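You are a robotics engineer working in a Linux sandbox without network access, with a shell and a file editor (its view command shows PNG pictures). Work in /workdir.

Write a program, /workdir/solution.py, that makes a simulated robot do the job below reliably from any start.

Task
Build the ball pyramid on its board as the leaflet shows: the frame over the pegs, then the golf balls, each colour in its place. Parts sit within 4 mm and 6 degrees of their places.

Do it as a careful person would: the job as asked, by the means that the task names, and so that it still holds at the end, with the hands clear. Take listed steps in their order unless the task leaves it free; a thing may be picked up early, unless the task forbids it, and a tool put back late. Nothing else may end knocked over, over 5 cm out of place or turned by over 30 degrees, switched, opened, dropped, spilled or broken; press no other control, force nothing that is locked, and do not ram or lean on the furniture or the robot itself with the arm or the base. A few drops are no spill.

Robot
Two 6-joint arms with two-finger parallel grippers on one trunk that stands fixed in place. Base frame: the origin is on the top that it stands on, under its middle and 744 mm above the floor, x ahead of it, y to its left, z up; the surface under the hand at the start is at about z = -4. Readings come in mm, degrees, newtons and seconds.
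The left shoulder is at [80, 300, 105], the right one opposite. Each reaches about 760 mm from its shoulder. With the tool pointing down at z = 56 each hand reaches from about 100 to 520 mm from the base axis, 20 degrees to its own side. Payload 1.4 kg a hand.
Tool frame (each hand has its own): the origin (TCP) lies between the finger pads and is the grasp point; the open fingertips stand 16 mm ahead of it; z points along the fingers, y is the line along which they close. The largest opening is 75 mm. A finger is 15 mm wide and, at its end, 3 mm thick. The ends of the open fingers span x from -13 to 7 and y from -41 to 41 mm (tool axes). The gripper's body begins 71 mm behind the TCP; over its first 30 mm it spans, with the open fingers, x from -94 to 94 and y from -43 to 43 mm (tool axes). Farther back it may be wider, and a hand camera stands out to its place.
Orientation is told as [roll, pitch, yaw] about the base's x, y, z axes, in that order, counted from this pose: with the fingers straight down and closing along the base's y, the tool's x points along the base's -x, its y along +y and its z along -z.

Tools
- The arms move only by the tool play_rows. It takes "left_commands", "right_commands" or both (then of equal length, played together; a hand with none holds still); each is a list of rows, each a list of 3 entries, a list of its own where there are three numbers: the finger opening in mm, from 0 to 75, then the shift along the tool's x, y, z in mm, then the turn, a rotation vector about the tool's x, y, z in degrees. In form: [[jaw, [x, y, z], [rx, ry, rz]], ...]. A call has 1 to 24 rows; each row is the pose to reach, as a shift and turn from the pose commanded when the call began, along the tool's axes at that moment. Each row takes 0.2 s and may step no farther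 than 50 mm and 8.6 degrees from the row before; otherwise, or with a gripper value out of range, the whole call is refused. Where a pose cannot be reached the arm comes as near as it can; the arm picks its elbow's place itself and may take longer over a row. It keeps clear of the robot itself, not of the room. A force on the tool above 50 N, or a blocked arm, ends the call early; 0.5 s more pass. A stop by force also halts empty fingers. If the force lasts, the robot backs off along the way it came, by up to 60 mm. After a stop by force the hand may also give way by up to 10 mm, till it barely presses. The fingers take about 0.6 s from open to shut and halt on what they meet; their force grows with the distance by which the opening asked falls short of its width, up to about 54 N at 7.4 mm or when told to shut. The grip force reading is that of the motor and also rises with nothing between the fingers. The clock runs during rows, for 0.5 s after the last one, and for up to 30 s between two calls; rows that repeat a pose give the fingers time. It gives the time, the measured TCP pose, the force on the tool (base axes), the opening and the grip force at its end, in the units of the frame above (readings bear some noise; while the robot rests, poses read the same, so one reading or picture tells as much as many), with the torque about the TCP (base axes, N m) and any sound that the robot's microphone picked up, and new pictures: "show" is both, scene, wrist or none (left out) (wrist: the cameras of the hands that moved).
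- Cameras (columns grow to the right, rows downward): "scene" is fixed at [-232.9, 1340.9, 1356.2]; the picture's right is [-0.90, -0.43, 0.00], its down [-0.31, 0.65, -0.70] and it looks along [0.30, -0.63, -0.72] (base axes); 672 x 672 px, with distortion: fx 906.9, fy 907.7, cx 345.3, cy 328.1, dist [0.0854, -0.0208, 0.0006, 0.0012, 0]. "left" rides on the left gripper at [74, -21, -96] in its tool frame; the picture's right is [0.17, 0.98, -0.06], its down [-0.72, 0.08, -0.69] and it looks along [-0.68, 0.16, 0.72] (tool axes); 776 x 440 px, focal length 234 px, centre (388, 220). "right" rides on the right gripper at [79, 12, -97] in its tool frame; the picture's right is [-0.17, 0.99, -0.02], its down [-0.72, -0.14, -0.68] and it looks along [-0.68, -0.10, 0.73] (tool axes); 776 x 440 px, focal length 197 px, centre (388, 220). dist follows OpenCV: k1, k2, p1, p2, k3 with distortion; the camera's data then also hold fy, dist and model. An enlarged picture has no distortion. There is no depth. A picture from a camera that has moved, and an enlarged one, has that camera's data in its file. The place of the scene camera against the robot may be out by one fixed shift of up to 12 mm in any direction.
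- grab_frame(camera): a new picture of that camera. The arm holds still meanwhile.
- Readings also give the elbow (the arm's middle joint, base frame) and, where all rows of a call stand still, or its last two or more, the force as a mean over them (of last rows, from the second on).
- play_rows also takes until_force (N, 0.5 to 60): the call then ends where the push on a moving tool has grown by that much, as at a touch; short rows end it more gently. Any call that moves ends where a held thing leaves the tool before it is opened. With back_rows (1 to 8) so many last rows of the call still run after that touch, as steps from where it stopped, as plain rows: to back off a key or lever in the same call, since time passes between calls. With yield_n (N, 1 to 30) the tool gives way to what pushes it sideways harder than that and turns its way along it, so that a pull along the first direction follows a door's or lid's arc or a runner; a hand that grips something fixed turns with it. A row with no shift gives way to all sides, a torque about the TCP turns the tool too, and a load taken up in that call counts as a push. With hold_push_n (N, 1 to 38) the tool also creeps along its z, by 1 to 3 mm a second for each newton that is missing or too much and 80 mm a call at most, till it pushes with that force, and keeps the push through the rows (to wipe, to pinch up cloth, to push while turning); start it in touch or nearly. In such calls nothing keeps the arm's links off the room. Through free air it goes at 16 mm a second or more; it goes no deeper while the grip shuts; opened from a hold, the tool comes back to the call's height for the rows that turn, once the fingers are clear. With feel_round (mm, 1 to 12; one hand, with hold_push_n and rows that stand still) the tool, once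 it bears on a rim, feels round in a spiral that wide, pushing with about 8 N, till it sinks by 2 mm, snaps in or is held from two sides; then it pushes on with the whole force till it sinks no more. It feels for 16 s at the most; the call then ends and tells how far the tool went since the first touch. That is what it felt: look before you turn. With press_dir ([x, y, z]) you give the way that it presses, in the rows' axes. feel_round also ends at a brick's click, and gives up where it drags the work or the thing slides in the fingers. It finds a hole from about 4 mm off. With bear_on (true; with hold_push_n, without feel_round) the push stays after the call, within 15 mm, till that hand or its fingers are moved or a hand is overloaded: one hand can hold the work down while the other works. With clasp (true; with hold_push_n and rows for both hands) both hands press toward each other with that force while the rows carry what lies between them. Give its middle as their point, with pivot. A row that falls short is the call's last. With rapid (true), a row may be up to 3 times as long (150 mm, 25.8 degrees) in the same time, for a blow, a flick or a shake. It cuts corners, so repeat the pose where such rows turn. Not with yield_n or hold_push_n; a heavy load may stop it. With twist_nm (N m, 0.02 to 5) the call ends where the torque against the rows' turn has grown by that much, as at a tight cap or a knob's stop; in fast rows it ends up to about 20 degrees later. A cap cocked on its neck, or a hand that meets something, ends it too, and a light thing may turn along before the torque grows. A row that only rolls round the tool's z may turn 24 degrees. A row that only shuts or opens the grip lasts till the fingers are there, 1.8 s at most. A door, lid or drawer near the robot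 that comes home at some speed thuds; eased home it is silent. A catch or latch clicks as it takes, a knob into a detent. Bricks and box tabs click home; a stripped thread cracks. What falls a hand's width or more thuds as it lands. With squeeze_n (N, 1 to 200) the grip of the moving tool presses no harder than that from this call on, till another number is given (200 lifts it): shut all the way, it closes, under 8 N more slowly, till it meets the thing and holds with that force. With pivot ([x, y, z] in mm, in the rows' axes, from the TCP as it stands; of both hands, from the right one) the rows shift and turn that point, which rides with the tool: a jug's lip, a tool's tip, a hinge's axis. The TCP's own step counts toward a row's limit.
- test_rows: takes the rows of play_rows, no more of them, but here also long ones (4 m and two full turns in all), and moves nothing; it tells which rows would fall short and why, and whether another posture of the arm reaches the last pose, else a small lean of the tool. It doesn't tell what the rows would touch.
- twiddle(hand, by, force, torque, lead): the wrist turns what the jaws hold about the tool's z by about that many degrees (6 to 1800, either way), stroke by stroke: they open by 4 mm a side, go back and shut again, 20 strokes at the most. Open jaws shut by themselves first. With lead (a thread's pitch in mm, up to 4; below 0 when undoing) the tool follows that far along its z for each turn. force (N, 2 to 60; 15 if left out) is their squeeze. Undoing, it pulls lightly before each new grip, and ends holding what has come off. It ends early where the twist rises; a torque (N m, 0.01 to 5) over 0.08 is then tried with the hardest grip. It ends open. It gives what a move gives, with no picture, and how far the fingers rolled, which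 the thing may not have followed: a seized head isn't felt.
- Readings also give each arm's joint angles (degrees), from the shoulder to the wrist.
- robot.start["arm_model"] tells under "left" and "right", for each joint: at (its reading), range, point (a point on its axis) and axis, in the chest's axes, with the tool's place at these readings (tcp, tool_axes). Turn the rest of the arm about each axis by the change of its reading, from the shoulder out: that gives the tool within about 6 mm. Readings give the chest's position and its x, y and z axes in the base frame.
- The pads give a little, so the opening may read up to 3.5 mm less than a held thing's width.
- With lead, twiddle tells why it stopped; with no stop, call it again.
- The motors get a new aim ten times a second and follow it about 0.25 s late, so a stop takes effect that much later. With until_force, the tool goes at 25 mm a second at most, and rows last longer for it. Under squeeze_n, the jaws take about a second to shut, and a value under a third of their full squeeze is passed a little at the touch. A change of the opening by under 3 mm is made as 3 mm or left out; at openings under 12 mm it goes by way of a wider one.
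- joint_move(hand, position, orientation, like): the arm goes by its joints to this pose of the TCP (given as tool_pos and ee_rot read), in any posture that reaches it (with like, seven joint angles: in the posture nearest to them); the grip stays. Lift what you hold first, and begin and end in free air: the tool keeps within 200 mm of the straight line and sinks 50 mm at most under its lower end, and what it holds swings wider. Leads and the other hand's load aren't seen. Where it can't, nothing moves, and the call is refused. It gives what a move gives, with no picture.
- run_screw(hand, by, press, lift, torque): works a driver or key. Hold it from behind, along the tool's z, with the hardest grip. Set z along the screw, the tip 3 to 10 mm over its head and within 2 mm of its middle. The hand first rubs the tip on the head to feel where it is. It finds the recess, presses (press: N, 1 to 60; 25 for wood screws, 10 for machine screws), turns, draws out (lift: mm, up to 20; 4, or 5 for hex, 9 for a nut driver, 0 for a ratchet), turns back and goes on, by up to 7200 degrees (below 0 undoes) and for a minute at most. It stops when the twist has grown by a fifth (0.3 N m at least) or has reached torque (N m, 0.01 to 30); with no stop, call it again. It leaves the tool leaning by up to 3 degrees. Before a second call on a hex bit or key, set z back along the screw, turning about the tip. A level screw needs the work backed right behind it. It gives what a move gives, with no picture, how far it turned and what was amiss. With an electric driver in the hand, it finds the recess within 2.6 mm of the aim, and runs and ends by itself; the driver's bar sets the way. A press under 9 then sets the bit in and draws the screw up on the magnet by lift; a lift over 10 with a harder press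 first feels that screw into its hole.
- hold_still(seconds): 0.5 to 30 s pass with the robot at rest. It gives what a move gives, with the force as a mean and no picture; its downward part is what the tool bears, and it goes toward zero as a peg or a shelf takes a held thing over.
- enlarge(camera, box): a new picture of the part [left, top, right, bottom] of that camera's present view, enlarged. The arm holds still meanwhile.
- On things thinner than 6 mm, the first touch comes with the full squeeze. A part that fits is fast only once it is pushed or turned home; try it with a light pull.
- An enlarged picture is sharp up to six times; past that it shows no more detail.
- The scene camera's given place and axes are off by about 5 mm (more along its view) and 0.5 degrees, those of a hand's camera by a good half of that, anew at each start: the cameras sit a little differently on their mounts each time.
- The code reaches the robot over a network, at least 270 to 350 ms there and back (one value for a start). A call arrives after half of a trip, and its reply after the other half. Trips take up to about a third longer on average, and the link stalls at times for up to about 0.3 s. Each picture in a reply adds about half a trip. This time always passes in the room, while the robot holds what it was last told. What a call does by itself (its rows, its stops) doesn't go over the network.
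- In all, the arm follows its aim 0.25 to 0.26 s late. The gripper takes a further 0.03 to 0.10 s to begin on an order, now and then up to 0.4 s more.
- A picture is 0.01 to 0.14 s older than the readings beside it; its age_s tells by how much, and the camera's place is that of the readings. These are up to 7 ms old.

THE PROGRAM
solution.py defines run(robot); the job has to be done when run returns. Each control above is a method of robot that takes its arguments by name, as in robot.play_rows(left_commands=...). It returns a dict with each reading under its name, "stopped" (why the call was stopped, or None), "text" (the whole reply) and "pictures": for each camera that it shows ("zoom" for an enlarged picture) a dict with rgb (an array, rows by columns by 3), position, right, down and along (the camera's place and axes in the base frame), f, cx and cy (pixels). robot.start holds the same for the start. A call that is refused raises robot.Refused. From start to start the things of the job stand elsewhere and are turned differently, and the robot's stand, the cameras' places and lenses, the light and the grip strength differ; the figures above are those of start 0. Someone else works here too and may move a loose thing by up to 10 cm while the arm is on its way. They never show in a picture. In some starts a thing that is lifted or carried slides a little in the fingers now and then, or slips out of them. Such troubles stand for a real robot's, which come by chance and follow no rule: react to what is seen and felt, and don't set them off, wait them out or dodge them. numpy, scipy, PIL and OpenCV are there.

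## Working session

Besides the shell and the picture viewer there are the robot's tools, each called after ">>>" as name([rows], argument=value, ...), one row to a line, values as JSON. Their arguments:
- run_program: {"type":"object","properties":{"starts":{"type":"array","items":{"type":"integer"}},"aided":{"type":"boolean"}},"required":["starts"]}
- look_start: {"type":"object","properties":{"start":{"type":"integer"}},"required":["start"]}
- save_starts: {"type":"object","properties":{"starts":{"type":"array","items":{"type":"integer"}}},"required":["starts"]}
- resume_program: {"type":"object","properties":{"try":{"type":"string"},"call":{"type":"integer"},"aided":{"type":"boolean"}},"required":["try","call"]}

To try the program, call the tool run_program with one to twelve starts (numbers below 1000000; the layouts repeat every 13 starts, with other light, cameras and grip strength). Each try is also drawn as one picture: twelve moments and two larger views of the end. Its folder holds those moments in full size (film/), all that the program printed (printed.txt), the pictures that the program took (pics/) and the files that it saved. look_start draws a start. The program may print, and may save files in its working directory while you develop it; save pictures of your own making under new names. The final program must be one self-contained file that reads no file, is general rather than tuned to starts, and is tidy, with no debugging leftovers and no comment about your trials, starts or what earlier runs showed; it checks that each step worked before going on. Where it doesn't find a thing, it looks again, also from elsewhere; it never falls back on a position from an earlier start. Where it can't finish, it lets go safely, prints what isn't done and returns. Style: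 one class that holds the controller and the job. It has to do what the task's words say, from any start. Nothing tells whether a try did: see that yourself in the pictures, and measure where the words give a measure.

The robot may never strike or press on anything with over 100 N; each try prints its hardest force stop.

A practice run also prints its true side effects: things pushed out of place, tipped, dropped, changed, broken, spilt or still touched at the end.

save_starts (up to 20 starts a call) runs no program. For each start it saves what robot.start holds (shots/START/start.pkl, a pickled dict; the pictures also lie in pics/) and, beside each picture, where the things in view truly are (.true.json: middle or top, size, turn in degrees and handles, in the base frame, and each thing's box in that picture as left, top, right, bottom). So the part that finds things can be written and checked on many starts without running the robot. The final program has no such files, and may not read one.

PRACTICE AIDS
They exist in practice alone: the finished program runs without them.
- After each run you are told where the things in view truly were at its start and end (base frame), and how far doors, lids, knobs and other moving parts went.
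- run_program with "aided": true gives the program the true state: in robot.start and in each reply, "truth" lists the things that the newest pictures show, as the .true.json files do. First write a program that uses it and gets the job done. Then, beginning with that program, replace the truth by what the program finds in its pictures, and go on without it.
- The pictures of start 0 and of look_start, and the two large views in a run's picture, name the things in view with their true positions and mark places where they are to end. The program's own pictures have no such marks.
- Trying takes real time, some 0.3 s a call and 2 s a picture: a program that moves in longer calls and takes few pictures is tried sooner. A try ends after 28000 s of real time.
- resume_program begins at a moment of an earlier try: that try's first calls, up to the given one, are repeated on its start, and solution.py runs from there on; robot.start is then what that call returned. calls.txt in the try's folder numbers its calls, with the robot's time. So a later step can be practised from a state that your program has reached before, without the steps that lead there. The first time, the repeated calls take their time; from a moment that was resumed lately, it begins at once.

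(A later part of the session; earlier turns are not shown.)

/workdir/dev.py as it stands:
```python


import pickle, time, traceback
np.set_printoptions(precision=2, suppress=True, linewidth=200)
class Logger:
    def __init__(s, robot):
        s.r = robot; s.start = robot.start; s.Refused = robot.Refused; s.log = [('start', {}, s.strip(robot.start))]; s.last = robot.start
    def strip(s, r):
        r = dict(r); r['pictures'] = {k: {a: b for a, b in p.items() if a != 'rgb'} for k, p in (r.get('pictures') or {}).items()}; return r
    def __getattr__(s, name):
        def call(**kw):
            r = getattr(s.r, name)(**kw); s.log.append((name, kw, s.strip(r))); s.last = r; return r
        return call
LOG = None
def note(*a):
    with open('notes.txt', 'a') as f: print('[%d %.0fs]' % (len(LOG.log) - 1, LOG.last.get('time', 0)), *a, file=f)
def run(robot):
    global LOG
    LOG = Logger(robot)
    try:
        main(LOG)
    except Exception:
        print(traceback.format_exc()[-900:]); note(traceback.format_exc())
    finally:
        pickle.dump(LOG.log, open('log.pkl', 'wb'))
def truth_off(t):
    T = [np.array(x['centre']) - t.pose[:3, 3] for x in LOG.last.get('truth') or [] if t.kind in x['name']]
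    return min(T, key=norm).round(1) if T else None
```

```bash
cd /workdir && ls && cat build.sh && wc -l src/*.py
```

```text
an.py
build.sh
cal0.py
dev.py
e1.py
e2.py
e3.py
ed.py
fit0.py
kin.py
mon.py
pics
runs
shots
solution.py
src
start0
t_board.py
t_cal.py
t_cal2.py
t_col.py
t_det.py
t_fing.py
t_hue.py
t_leaf.py
t_lib.py
t_plan.py
t_true.py
t_txt.py
t_wb.py
t_x.py
tab.py
v
x1.py
x2.py
x3.py
x4.py
#!/bin/sh
# build.sh [extra files appended, e.g. dev.py]
cat src/*.py "$@" > solution.py
  380 src/10_head.py
  181 src/20_pictures.py
   87 src/30_moving.py
  290 src/40_seeing.py
  166 src/50_planning.py
  298 src/60_job.py
 1402 total
```

```bash
cd /workdir && cat src/10_head.py src/20_pictures.py
```

```text
"""Build the ball pyramid: two dark rails, two light rails, then fourteen golf balls.

The hand cameras survey the table from above and each arm calibrates itself on the board.
Every part is then picked and placed under the eye of the hand's camera; what only the far
arm can reach is first set down between the arms.

Lengths are in mm and angles in degrees.  A pose is a 4 x 4 matrix, in the base frame unless
its name says otherwise.  Sizes of things are nominal: the true scale is measured.
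"""
import functools
import itertools
from types import SimpleNamespace as Record

import cv2
import numpy as np
from numpy.linalg import inv, norm
from scipy.optimize import least_squares
from scipy.spatial.transform import Rotation

# The robot.  Joint angles are counted so that both arms share one model.
SIDE = {"left": 1, "right": -1}
SHOULDER = np.array([60.0, 300.0, 105.0])
SHOULDER_OUT, UPPER_ARM, FOREARM, ELBOW_BEND = 20.0, 264.0, 252.25, 13.76
WRIST, HAND = 74.0, np.array([44.0, 0.0, 166.3])
JOINT_LOW = np.array([-146, -86, 20, -87, -86, -117.0])
JOINT_HIGH = np.array([146, 116, 173, 87, 86, 117.0])
FINGERTIP, NARROW = 16.0, 14.0
TOOL_DOWN = np.diag([-1.0, 1.0, -1.0, 1.0])
TABLE_GUESS = -4.0
RISE, ROOM = 27.0, 6.0
EASY, PATIENCE, HANDOVER = 12.0, 12, (330, 0)

# Postures of the left arm; MIRROR turns them into those of the right one.
MIRROR = {"left": np.ones(6), "right": np.array([-1, 1, 1, 1, -1, -1])}
PARKED = np.array([60, -20, 95, 85, 0, 0])
SURVEY = np.array([0, -12, 90, 85, 25, -112])
SURVEY_SWINGS, SURVEY_OFFSETS = (-88, -50, -12, 26), (0, 19, -19, 45)
SWING = np.eye(6)[0]

# An arm's faults: six joint offsets, the sag of three joints, the turn and shift of its camera,
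# and the turn and shift of its foot.  Together they leave the TCP about true in mid reach.
FAULT_MEAN = np.r_[np.zeros(6), 0.3, 0.1, 0.3, np.zeros(6), 0, -0.6, 0, np.zeros(3)]
FAULT_SPREAD = np.repeat([0.5, 2.5, 0.2, 0.3, 3.0, 0.4, 15.0], 3)
MID_REACH = np.array([0, 25, 75, 80, 0, 0])
BACKLASH = np.array([0.15, 0, 0, 0, 0.08, 0])

# The things.  The board's origin is the top of its middle hole; its name plate lies towards -y.
BALL, PITCH, BOARD_THICK, BOARD_HIGH = 21.3, 45.9, 20.0, 21.5
PEG_X, PEG_Y, PEG_HIGH = 89.7, 82.7, 21.0
RAIL_HOLE = {"dark": PEG_Y, "light": PEG_X}
RAIL_WIDE, RAIL_HIGH, TRAY_HIGH = 20.0, 16.0, 10.0
SHEET_WIDE, SHEET_LONG, SHEET_SLOPE = 420.0, 297.0, 59.0
BALL_COLOURS = ("white", "orange", "yellow", "pink")

# Least and greatest hue, saturation and brightness (that of the table is 1).
COLOURS = {"table": ((85, 0.11, 0.2), (180, 0.6, 1.9)),
           "white": ((-60, 0.0, 1.0), (300, 0.24, 9)),
           "orange": ((7, 0.48, 0.7), (42, 1, 9)),
           "yellow": ((46, 0.38, 0.7), (85, 1, 9)),
           "pink": ((-45, 0.28, 0.7), (7, 1, 9)),
           "dark": ((-15, 0.12, 0.3), (50, 0.7, 1.5)),
           "light": ((-60, 0.0, 1.1), (300, 0.45, 9))}
TABLE_TINT = np.array([0.77, 1.0, 0.81])

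# The grid on which the table is mapped: rows run along y, columns along x.
CELL = 2.5
GRID = np.stack(np.meshgrid(np.arange(-150, 850, CELL), np.arange(-1000, 1000, CELL)), -1)


# ---------------------------------------------------------------- geometry

def shift(x, y, z):
    pose = np.eye(4)
    pose[:3, 3] = x, y, z
    return pose


def turn(x, y, z):
    """The pose that turns by this rotation vector."""
    pose = np.eye(4)
    pose[:3, :3] = cv2.Rodrigues(np.radians([x, y, z]))[0]
    return pose


def twist(pose):
    """A pose as its rotation vector and its shift."""
    return np.r_[Rotation.from_matrix(pose[:3, :3]).as_rotvec(degrees=True), pose[:3, 3]]


def untwist(six):
    return shift(*six[3:]) @ turn(*six[:3])


def between(first, second, part):
    return first @ untwist(part * twist(inv(first) @ second))


def apply(pose, points):
    return np.asarray(points, float) @ pose[:3, :3].T + pose[:3, 3]


def unit(vectors):
    return vectors / (norm(vectors, axis=-1, keepdims=True) + 1e-12)


def circle(count):
    angles = np.arange(count) * 2 * np.pi / count
    return np.c_[np.cos(angles), np.sin(angles), np.zeros(count)]


def spokes(axes, count):
    """Unit vectors all round each axis, at right angles to it."""
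    first = unit(np.cross(axes, [1, 0, 0.01]))
    return circle(count)[:, :2] @ np.stack([first, np.cross(unit(axes), first)], axis=-2)


def corners(*spans):
    return np.array(list(itertools.product(*spans)), float)


def solid(pose, half=(0, 0, 0), radius=0.0):
    """A box of these half sizes, grown by a radius."""
    return inv(pose), np.array(half, float), radius


def rod(start, end, radius):
    along = np.subtract(end, start)
    pose = shift(*(start + along / 2))
    pose[:3, :3] = np.linalg.svd(along[None])[2].T
    return solid(pose, (norm(along) / 2, 0, 0), radius)


def distance(points, solids):
    """Signed distance from each point to the nearest solid."""
    flat = np.asarray(points, np.float32).reshape(-1, 3).T
    nearest = np.full(flat.shape[1], 1e3, np.float32)
    for to_local, half, radius in solids:
        to_local = to_local.astype(np.float32)
        out = abs(to_local[:3, :3] @ flat + to_local[:3, 3:]) - np.float32(half)[:, None]
        gap = np.sqrt((np.maximum(out, 0) ** 2).sum(0)) + np.minimum(out.max(0), 0) - radius
        nearest = np.minimum(nearest, gap)
    return nearest.reshape(np.shape(points)[:-1])


def hidden(eye, points, solids):
    """Which points have one of the solids between them and the eye."""
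    blocked = np.zeros(len(points), bool)
    way, length = unit(eye - points), norm(eye - points, axis=1)
    for to_local, half, radius in solids:
        start, along = apply(to_local, points), way @ to_local[:3, :3].T + 1e-9
        if half.any():
            walls = (np.array([[[-1]], [[1]]]) * (half + radius - 0.3) - start) / along
            blocked |= np.minimum(walls.max(0).min(1), length) > np.maximum(walls.min(0).max(1), 0)
        else:
            closest = np.clip(-(start * along).sum(1), 0, length)[:, None]
            blocked |= norm(start + closest * along, axis=1) < radius - 0.3
    return blocked


# ---------------------------------------------------------------- the arms

def arm_frames(hand, q):
    """Poses of the shoulder, the elbow, the two wrist joints and the tool."""
    shoulder = shift(*SHOULDER * [1, SIDE[hand], 1]) @ turn(0, 0, q[0]) @ shift(SHOULDER_OUT, 0, 0)
    elbow = shoulder @ turn(0, q[1], 0) @ shift(0, 0, UPPER_ARM)
    wrist = elbow @ turn(0, q[2] - ELBOW_BEND, 0) @ shift(0, 0, FOREARM)
    palm = wrist @ turn(0, q[3] + ELBOW_BEND, 0) @ shift(0, 0, WRIST)
    tool = palm @ turn(-q[4], 0, 0) @ turn(0, 0, -q[5]) @ shift(*HAND)
    return shoulder, elbow, wrist, palm, tool


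def forward(hand, q):
    return arm_frames(hand, q)[-1]


def inverse(hand, tool):
    """Joint angles for a tool pose; beyond the reach the elbow comes out straight."""
    palm = apply(tool, -HAND) - SHOULDER * [1, SIDE[hand], 1]
    swing = np.arctan2(palm[1], palm[0])
    axes = turn(0, 0, -np.degrees(swing)) @ tool
    pitch = np.arctan2(axes[0, 2], axes[2, 2]) % (2 * np.pi)
    yaw = np.arcsin(np.clip(axes[1, 2], -1, 1))
    rest = turn(np.degrees(yaw), 0, 0) @ turn(0, -np.degrees(pitch), 0) @ axes
    out = np.hypot(*palm[:2]) - SHOULDER_OUT - WRIST * np.sin(pitch)
    up = palm[2] - WRIST * np.cos(pitch)
    cosine = (out ** 2 + up ** 2 - UPPER_ARM ** 2 - FOREARM ** 2) / (2 * UPPER_ARM * FOREARM)
    bend = np.arccos(np.clip(cosine, -1, 1))
    lift = np.arctan2(out, up) - np.arctan2(FOREARM * np.sin(bend),
                                            UPPER_ARM + FOREARM * np.cos(bend))
    elbow = bend + np.radians(ELBOW_BEND)
    roll = -np.arctan2(rest[1, 0], rest[0, 0])
    return np.degrees([swing, lift, elbow, pitch - lift - elbow, yaw, roll])


def joint_room(q):
    return min((q - JOINT_LOW).min(), (JOINT_HIGH - q).min())


def joint_error(faults, q):
    """True minus read joint angles: fixed offsets, and sag under the arm's weight."""
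    upper, fore, hand = np.sin(np.radians(np.cumsum(q[1:4]) - [0, ELBOW_BEND, 0]))
    loads = np.array([upper + 0.55 * fore + 0.14 * hand, fore + 0.25 * hand, hand])
    return faults[:6] + np.r_[0, faults[6:9] * loads, 0, 0]


def foot_error(hand, faults):
    shoulder = SHOULDER * [1, SIDE[hand], 1]
    return shift(*shoulder) @ untwist(faults[15:]) @ shift(*-shoulder)


def true_tool(hand, faults, q):
    return foot_error(hand, faults) @ forward(hand, q + joint_error(faults, q))


def true_camera(view, faults):
    return true_tool(view.hand, faults, view.q) @ view.mount @ untwist(faults[9:15])


def gripper_hulls(jaw):
    """Corners of the convex pieces of the gripper, in the tool frame."""
    sections = ((FINGERTIP, -5, 3), (-7, -25, 6.5), (-35, -50, 18), (-56, -97, 26), (-72, -97, 26))
    hulls = [corners((-97, 9), (-44, 44), (-66, -92)), corners((-97, -14), (-30, 30), (-92, -150))]
    for side, pair in itertools.product((-1, 1), zip(sections, sections[1:])):
        hulls.append(np.array([[(back, 7)[i], side * (jaw / 2 + j * thick), z]
                               for i in (0, 1) for j in (0, 1) for z, back, thick in pair]))
    return hulls


@functools.lru_cache(maxsize=None)
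def gripper_points(jaw):
    """Points over the gripper, closest together at the fingertips."""
    points = []
    for hull in gripper_hulls(jaw):
        counts = (5, 2, 7) if hull[:, 2].max() > 0 else (5, 2 if hull[0, 2] > -60 else 4, 3)
        blend = [np.linspace([1, 0], [0, 1], count) for count in counts]
        points.append(np.einsum("ai,bj,ck,ijkx->abcx", *blend, hull.reshape(2, 2, 2, 3)))
    return np.unique(np.vstack([part.reshape(-1, 3) for part in points]).round(2), axis=0)


def arm_solids(hand, q):
    """An arm's foot plate, column, upper arm, forearm, wrist and hand."""
    shoulder, elbow, wrist, palm, tool = (frame[:3, 3] for frame in arm_frames(hand, q))
    foot = SHOULDER * [1, SIDE[hand], 0]
    return [solid(shift(*foot), (38, 102, 14)), rod(foot, shoulder, 42), rod(shoulder, elbow, 42),
            rod(elbow, wrist, 55), rod(wrist, palm, 60), rod(palm, (palm + 2 * tool) / 3, 80)]


def mast_solids():
    return [rod(np.zeros(3), (0, 0, 45), 52), rod(np.zeros(3), (-153, 0, 541), 28),
            solid(shift(-100, 0, 640), radius=90)]


# ---------------------------------------------------------------- the things

def leaflet_steps():
    """The places on the board in the leaflet's order, as (kind, nominal pose)."""
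    low, rise = 15.1, 27.6
    steps = [("dark", shift(s * PEG_X, 0, RAIL_HIGH / 2) @ turn(0, 0, 90)) for s in (1, -1)]
    steps += [("light", shift(0, s * PEG_Y, RAIL_HIGH / 2)) for s in (1, -1)]
    square = corners((1, -1), (1, -1))
    layers = (("white", [(0, 0), (0, 1), (1, 0), (-1, 0), (0, -1)], 0), ("orange", square, 0),
              ("yellow", square / 2, 1), ("pink", [(0, 0)], 2))
    return steps + [(kind, shift(x * PITCH, y * PITCH, low + layer * rise))
                    for kind, cells, layer in layers for x, y in cells]


def shape(kind):
    """A thing's solids as (middle, half sizes, radius)."""
    if kind in BALL_COLOURS:
        return [((0, 0, 0), (0, 0, 0), BALL)]
    if kind in RAIL_HOLE:
        tab = 4 if kind == "light" else -4
        return [((0, 0, 0), (RAIL_HOLE[kind] - 10.4, 10, 8), 0),
                ((0, 0, tab), (RAIL_HOLE[kind] + 10, 10, 4), 0)]
    if kind == "leaflet":
        return [((SHEET_LONG / 2, 0, -20), (SHEET_LONG / 2, SHEET_WIDE / 2, 20), 0)]
    pegs = corners((-PEG_X, PEG_X), (-PEG_Y, PEG_Y), (PEG_HIGH / 2,))
    return [((0, -11, -10), (104.7, 107.7, 10), 0)] + [(peg, (2, 2, 8.5), 2) for peg in pegs]


def moved(thing, pose):
    return Record(kind=thing.kind, scale=thing.scale, pose=pose)


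def slid(pose, eye, height):
    """A pose moved along the line of sight to this height."""
    sight = pose[:3, 3] - eye
    return shift(*sight * (height - pose[2, 3]) / sight[2]) @ pose


def without(things, thing):
    return [other for other in things if other is not thing]


def solids_of(things):
    return [solid(thing.pose @ shift(*np.multiply(middle, thing.scale)),
                  np.multiply(half, thing.scale), radius * thing.scale)
            for thing in things for middle, half, radius in shape(thing.kind)]


def core(thing):
    """Points down the middle of a ball or a rail, and how far the thing reaches round them."""
    half, radius = (RAIL_HOLE[thing.kind], RAIL_WIDE / 2) if thing.kind in RAIL_HOLE else (0, BALL)
    line = np.linspace([-half, 0, 0], [half, 0, 0], 17)
    return apply(thing.pose, thing.scale * line), thing.scale * radius


def overlap(first, second):
    """How deep one ball or rail lies in another, as a share of its thickness."""
    points, radius = core(first)
    return np.median(radius - distance(points, solids_of([second]))) / (2 * radius)


def misplacement(thing, pose):
    """How far each end of a rail, or a ball's middle, lies from where it would in this pose."""
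    return (core(thing)[0] - core(moved(thing, pose))[0])[[0, -1]]


def parallax(rail, eye):
    """The least angle by which a rail's edges move for the eye when it rises by its tab's height."""
    sights = core(rail)[0][[0, -1]] - eye
    upright = abs(unit(np.cross(*sights))[2])
    return np.degrees(RAIL_HIGH / 2 * upright / norm(sights, axis=1).max())


def line_edge(start, end, step=4.0):
    along = np.subtract(end, start)
    count = max(2, int(norm(along) / step))
    parts = (np.arange(count)[:, None] + 0.5) / count
    return np.hstack([start + parts * along, np.tile(unit(along), (count, 1))])


def round_edge(middle, radius, count):
    return np.hstack([middle + radius * circle(count), np.cross([0, 0, 1], circle(count))])


@functools.lru_cache(maxsize=None)
def sharp_edges(kind):
    """Points on the edges of an angular thing, each followed by the edge's direction."""
    if kind == "board":
        holes = corners((-PITCH, 0, PITCH), (-PITCH, 0, PITCH), (0,))
        edges = [round_edge(hole, 14.8, 20) for hole in holes]
        for z in (0, -BOARD_THICK):
            edges += [line_edge((-96, y, z), (96, y, z), 5) for y in (-118.7, 96.7)]
            edges += [line_edge((x, -110, z), (x, 88, z), 5) for x in (-104.7, 104.7)]
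        return np.vstack(edges)
    if kind == "leaflet":
        sheet = corners((0, SHEET_LONG), (-SHEET_WIDE / 2, SHEET_WIDE / 2), (0,))[[0, 1, 3, 2, 0]]
        return np.vstack([line_edge(start, end, 10) for start, end in zip(sheet, sheet[1:])])
    hole, up = RAIL_HOLE[kind], -1 if kind == "light" else 1
    half = [(hole + 10, -8 * up), (hole + 10, 0), (hole - 10.4, 0), (hole - 10.4, 8 * up)]
    profile = half + [(-x, z) for x, z in reversed(half)]
    edges = [round_edge(middle, 4.6, 16) for middle in corners((-hole, hole), (0,), (0, -8 * up))]
    for (x0, z0), (x1, z1) in zip(profile, profile[1:] + profile[:1]):
        edges += [line_edge((x0, y, z0), (x1, y, z1)) for y in (-10, 10)]
        edges.append(line_edge((x0, -9, z0), (x0, 9, z0), 2.5))
    return np.vstack(edges)


def outline(thing, eye):
    """The edges that a thing may show to the eye, with their directions."""
    if thing.kind not in BALL_COLOURS:
        edges = sharp_edges(thing.kind)
        return np.hstack([apply(thing.pose, thing.scale * edges[:, :3]),
                          edges[:, 3:] @ thing.pose[:3, :3].T])
    sight, radius = thing.pose[:3, 3] - eye, thing.scale * BALL
    shrink = max(0.1, 1 - (radius / norm(sight)) ** 2)
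    rim = eye + shrink * sight + radius * np.sqrt(shrink) * spokes(sight, 48)
    return np.hstack([rim, np.cross(unit(sight), spokes(sight, 48))])


def face(thing, eye):
    """Points on the side that a ball or a rail turns to the eye, well inside its outline."""
    if thing.kind in BALL_COLOURS:
        toward = unit(eye - thing.pose[:3, 3])
        rings = [unit(toward + slope * spokes(toward, 16)) for slope in (0.3, 0.7, 1.2)]
        return thing.pose[:3, 3] + thing.scale * BALL * np.vstack(rings)
    return apply(thing.pose, thing.scale * corners(range(-65, 66, 5), (-5, 0, 5), (RAIL_HIGH / 2,)))


# ---------------------------------------------------------------- pictures

def pixels(view, local):
    """Where points given in the camera's frame lie in the picture."""
    return np.clip(view.middle + view.f * local[..., :2] / np.maximum(local[..., 2:], 5), -9e3, 9e3)


def project(view, points):
    return pixels(view, apply(inv(view.pose), points))


def sample(image, at):
    flat = np.float32(at).reshape(-1, 2)
    rows = np.pad(flat, ((0, 64 - len(flat) % 64), (0, 0))).reshape(-1, 64, 2)
    values = cv2.remap(image, rows, None, cv2.INTER_LINEAR).reshape(-1, *image.shape[2:])
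    return values[:len(flat)].reshape(np.shape(at)[:-1] + image.shape[2:])


def make_view(picture, arm):
    """A hand camera's picture, its colours balanced on the table's and the gripper masked."""
    camera = shift(*picture["position"])
    left, _, right = np.linalg.svd(np.c_[picture["right"], picture["down"], picture["along"]])
    camera[:3, :3] = left @ right
    view = Record(f=picture["f"], middle=np.array([picture["cx"], picture["cy"]]) - 0.5,
                  hand=arm.hand, q=arm.q, mount=inv(forward(arm.hand, arm.q)) @ camera)
    view.pose = true_camera(view, arm.faults)
    rgb = cv2.GaussianBlur(np.float32(picture["rgb"]), (0, 0), 0.7)
    view.lab = cv2.cvtColor(rgb / 255, cv2.COLOR_RGB2Lab)
    gripper = np.zeros(rgb.shape[:2], np.uint8)
    for hull in gripper_hulls(arm.width):
        seen = np.int32(pixels(view, apply(inv(view.mount @ untwist(arm.faults[9:15])), hull)))
        cv2.fillConvexPoly(gripper, cv2.convexHull(seen), 1)
    view.open = np.pad(1 - np.float32(cv2.dilate(gripper, np.ones((7, 7))))[2:-2, 2:-2], 2)

    ground = corners(range(50, 600, 10), range(-600, 600, 10), (TABLE_GUESS,))
    shades = sample(rgb * view.open[..., None], project(view, ground))
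    greens = shades[shades[:, 1] > np.maximum(shades[:, 0], 1.08 * shades[:, ::2].mean(1))]
    green = np.median(np.vstack([greens, 110 * TABLE_TINT]), axis=0)
    gain = (TABLE_TINT * green[1] / green) ** 0.6 / green[1]
    view.hsv = cv2.cvtColor(rgb * np.float32(gain), cv2.COLOR_RGB2HSV)
    view.hsv[..., 0] = (view.hsv[..., 0] + 60) % 360 - 60
    return view


def coloured(view, colour):
    """1 where the picture has this colour, else 0."""
    mask = view.open * (cv2.inRange(view.hsv, *np.float64(COLOURS[colour])) > 0)
    return mask if colour == "table" else mask * (1 - coloured(view, "table"))


def edge_offsets(view, at, normals, reach):
    """Offset of the likeliest edge along each normal in pixels, and how distinct it is (0 to 1)."""
    steps = np.arange(-reach - 1.5, reach + 1.6, 0.5)
    lines = at[:, None] + steps[:, None] * normals[:, None]
    aside = (normals @ [[0, 1], [-1, 0]])[:, None]
    left, mid, right = (sample(view.lab, lines + side * aside) for side in (-1, 0, 1))
    profile = (left + mid + right) / 3
    across = norm(profile[:, 4:] - profile[:, :-4], axis=2)
    before, here, after = across[:, :-2], across[:, 1:-1], across[:, 2:]
    peak = (here >= before) & (here > after) & (here > 1.5 * norm(right - left, axis=2)[:, 3:-3])
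    peak &= sample(view.open, lines[:, 3:-3]) > 0.99
    distinct = peak * here ** 2 / (here ** 2 + 16)
    steps = steps[3:-3]
    best = np.arange(len(at)), (distinct * np.exp(-(steps / reach) ** 2)).argmax(1)
    fine = 0.25 * (after - before)[best] / np.maximum((2 * here - before - after)[best], 1e-3)
    return steps[best[1]] + np.clip(fine, -0.25, 0.25), distinct[best]


def fit_edges(view, edges, pose, spread, reach):
    """Move a pose until its edges (in its own frame) lie on those of the picture.

    spread is how far each part of the pose may be off, reach the search width in pixels.
    Returns the pose, its support (the share of the edges that the picture bears out, in the
    direction where that is least) and its covariance.
    """
    points, directions = edges[:, :3], edges[:, 3:]
    prior = np.diag(np.asarray(spread, float) ** -2)
    change = np.eye(4)
    for width in np.r_[np.geomspace(reach, 2.5, 9), 2.5, 2]:
        seen = inv(view.pose) @ pose @ change
        local = apply(seen, points)
        at = pixels(view, local)
        normals = unit(pixels(view, apply(seen, points + directions)) - at) @ [[0, 1], [-1, 0]]
        offsets, distinct = edge_offsets(view, at, normals, width)
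        depth = np.maximum(local[:, 2:], 5)
        pull = np.c_[normals, -(normals * local[:, :2] / depth).sum(1)] * view.f / depth
        pull = pull @ seen[:3, :3]
        jacobian = np.c_[np.radians(np.cross(points, pull)), pull]
        step, drift = np.zeros(6), prior @ twist(change)
        for slack in (width, width / 2, width / 4):
            weights = distinct / (1 + ((offsets - jacobian @ step) / slack) ** 2) * 2 / width
            information = jacobian.T @ (weights[:, None] * jacobian) + prior
            step = np.linalg.solve(information, jacobian.T @ (weights * offsets) - drift)
        change = change @ untwist(step)
    borne = (abs(offsets - jacobian @ step) < 1.2) & (distinct > 0.25)
    shares = (normals @ circle(24)[:12, :2].T) ** 2 + 0.02
    return pose @ change, (borne @ shares / shares.sum(0)).min(), inv(information)


def grid_at(z):
    return np.dstack([GRID, np.broadcast_to(z, GRID.shape[:2])])


def on_grid(chart, points):
    """What a chart over the grid holds under these points."""
    cells = np.int32(np.rint((points[..., :2] - GRID[0, 0]) / CELL))
    return chart[tuple(np.clip(cells[..., ::-1], 0, np.subtract(chart.shape, 1)).T)]


def from_above(view, z, *images):
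    """The part of the grid that a view covers at this height, and images laid onto it."""
    at = project(view, grid_at(z))
    covered = (sample(view.open, at) > 0.99) & (norm(GRID - view.pose[:2, 3], axis=2) < 480)
    return [np.float32(covered)] + [(sample(image, at).T * covered.T).T for image in images]


def ball_seeds(view, colour, heights, radius):
    """Places on the grid where a ball of this colour would explain a spot in the picture."""
    mask = cv2.morphologyEx(coloured(view, colour), cv2.MORPH_CLOSE, np.ones((3, 3)))
    cells = np.nonzero(from_above(view, heights, cv2.blur(mask, (9, 9)))[1] > 0.5)
    middles = grid_at(heights)[cells]
    rim = radius * spokes(middles - view.pose[:3, 3], 16)
    inner, outer = (project(view, middles[:, None] + part * rim) for part in (0.8, 1.2))
    contrast = ((sample(view.lab, inner) - sample(view.lab, outer)) ** 2).sum(2)
    core = sample(mask, project(view, middles[:, None] + 0.6 * rim)).mean(1)
    score = core * (contrast / (contrast + 100)).mean(1)
    seeds = []
    while len(seeds) < 12 and score.max(initial=0) > 0.35:
        seeds.append(middles[score.argmax()])
        score[norm(middles - seeds[-1], axis=1) < 1.2 * radius] = 0
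    return seeds


def edge_field(covered, lab):
    """Edge strength and doubled edge angle as a vector, so that light or dark doesn't matter."""
    gx, gy = (cv2.Sobel(lab, cv2.CV_32F, *axis) / 4 for axis in ((1, 0), (0, 1)))
    xx, yy, xy = (gx * gx).sum(2), (gy * gy).sum(2), (gx * gy).sum(2)
    weight = cv2.erode(covered, np.ones((3, 3))) / (xx + yy + 40)
    return cv2.GaussianBlur(np.dstack([(yy - xx) * weight, -2 * xy * weight]), (0, 0), 0.7)


def edge_pattern(pose, edges):
    x, y = edges[:, 3], edges[:, 4]
    return pose, edges[:, :2], np.c_[x * x - y * y, 2 * x * y] / len(edges)


def patch_pattern(pose, inside, outside):
    """A pattern that wants a mask set at the points inside and clear at those outside."""
    values = np.repeat([1 / len(inside), -1 / len(outside)], [len(inside), len(outside)])
    return pose, apply(pose, np.vstack([inside, outside]))[:, :2], values[:, None]


def best_matches(field, patterns, count):
    """The best places of patterns on a field over the grid, as (score, pose).

    A pattern is a pose, points round it in the plane, and the field's values wanted there.
    """
    left, top, wide, high = cv2.boundingRect(np.uint8(field.any(axis=2)))
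    if not wide:
        return []
    margin = 8 + int(max(abs(points).max() for _, points, _ in patterns) / CELL)
    field = np.pad(field[top:top + high, left:left + wide], ((margin,) * 2, (margin,) * 2, (0, 0)))
    planes = cv2.split(np.float32(field))
    found = []
    for pose, points, values in patterns:
        score = np.zeros((high, wide), np.float32)
        for (x, y), wanted in zip(np.int32(np.rint(points / CELL)) + margin, values):
            for plane, weight in zip(planes, wanted):
                if weight:
                    cv2.scaleAdd(plane[y:y + high, x:x + wide], weight, score, score)
        for _ in range(3):
            _, best, _, (x, y) = cv2.minMaxLoc(score)
            found.append((best, shift(*GRID[top + y, left + x], 0) @ pose))
            cv2.circle(score, (x, y), 8, -1.0, -1)
    kept = []
    for score, pose in sorted(found, key=lambda match: -match[0]):
        if len(kept) < count and all(norm(twist(inv(other) @ pose)) > 15 for _, other in kept):
            kept.append((score, pose))
    return kept
```

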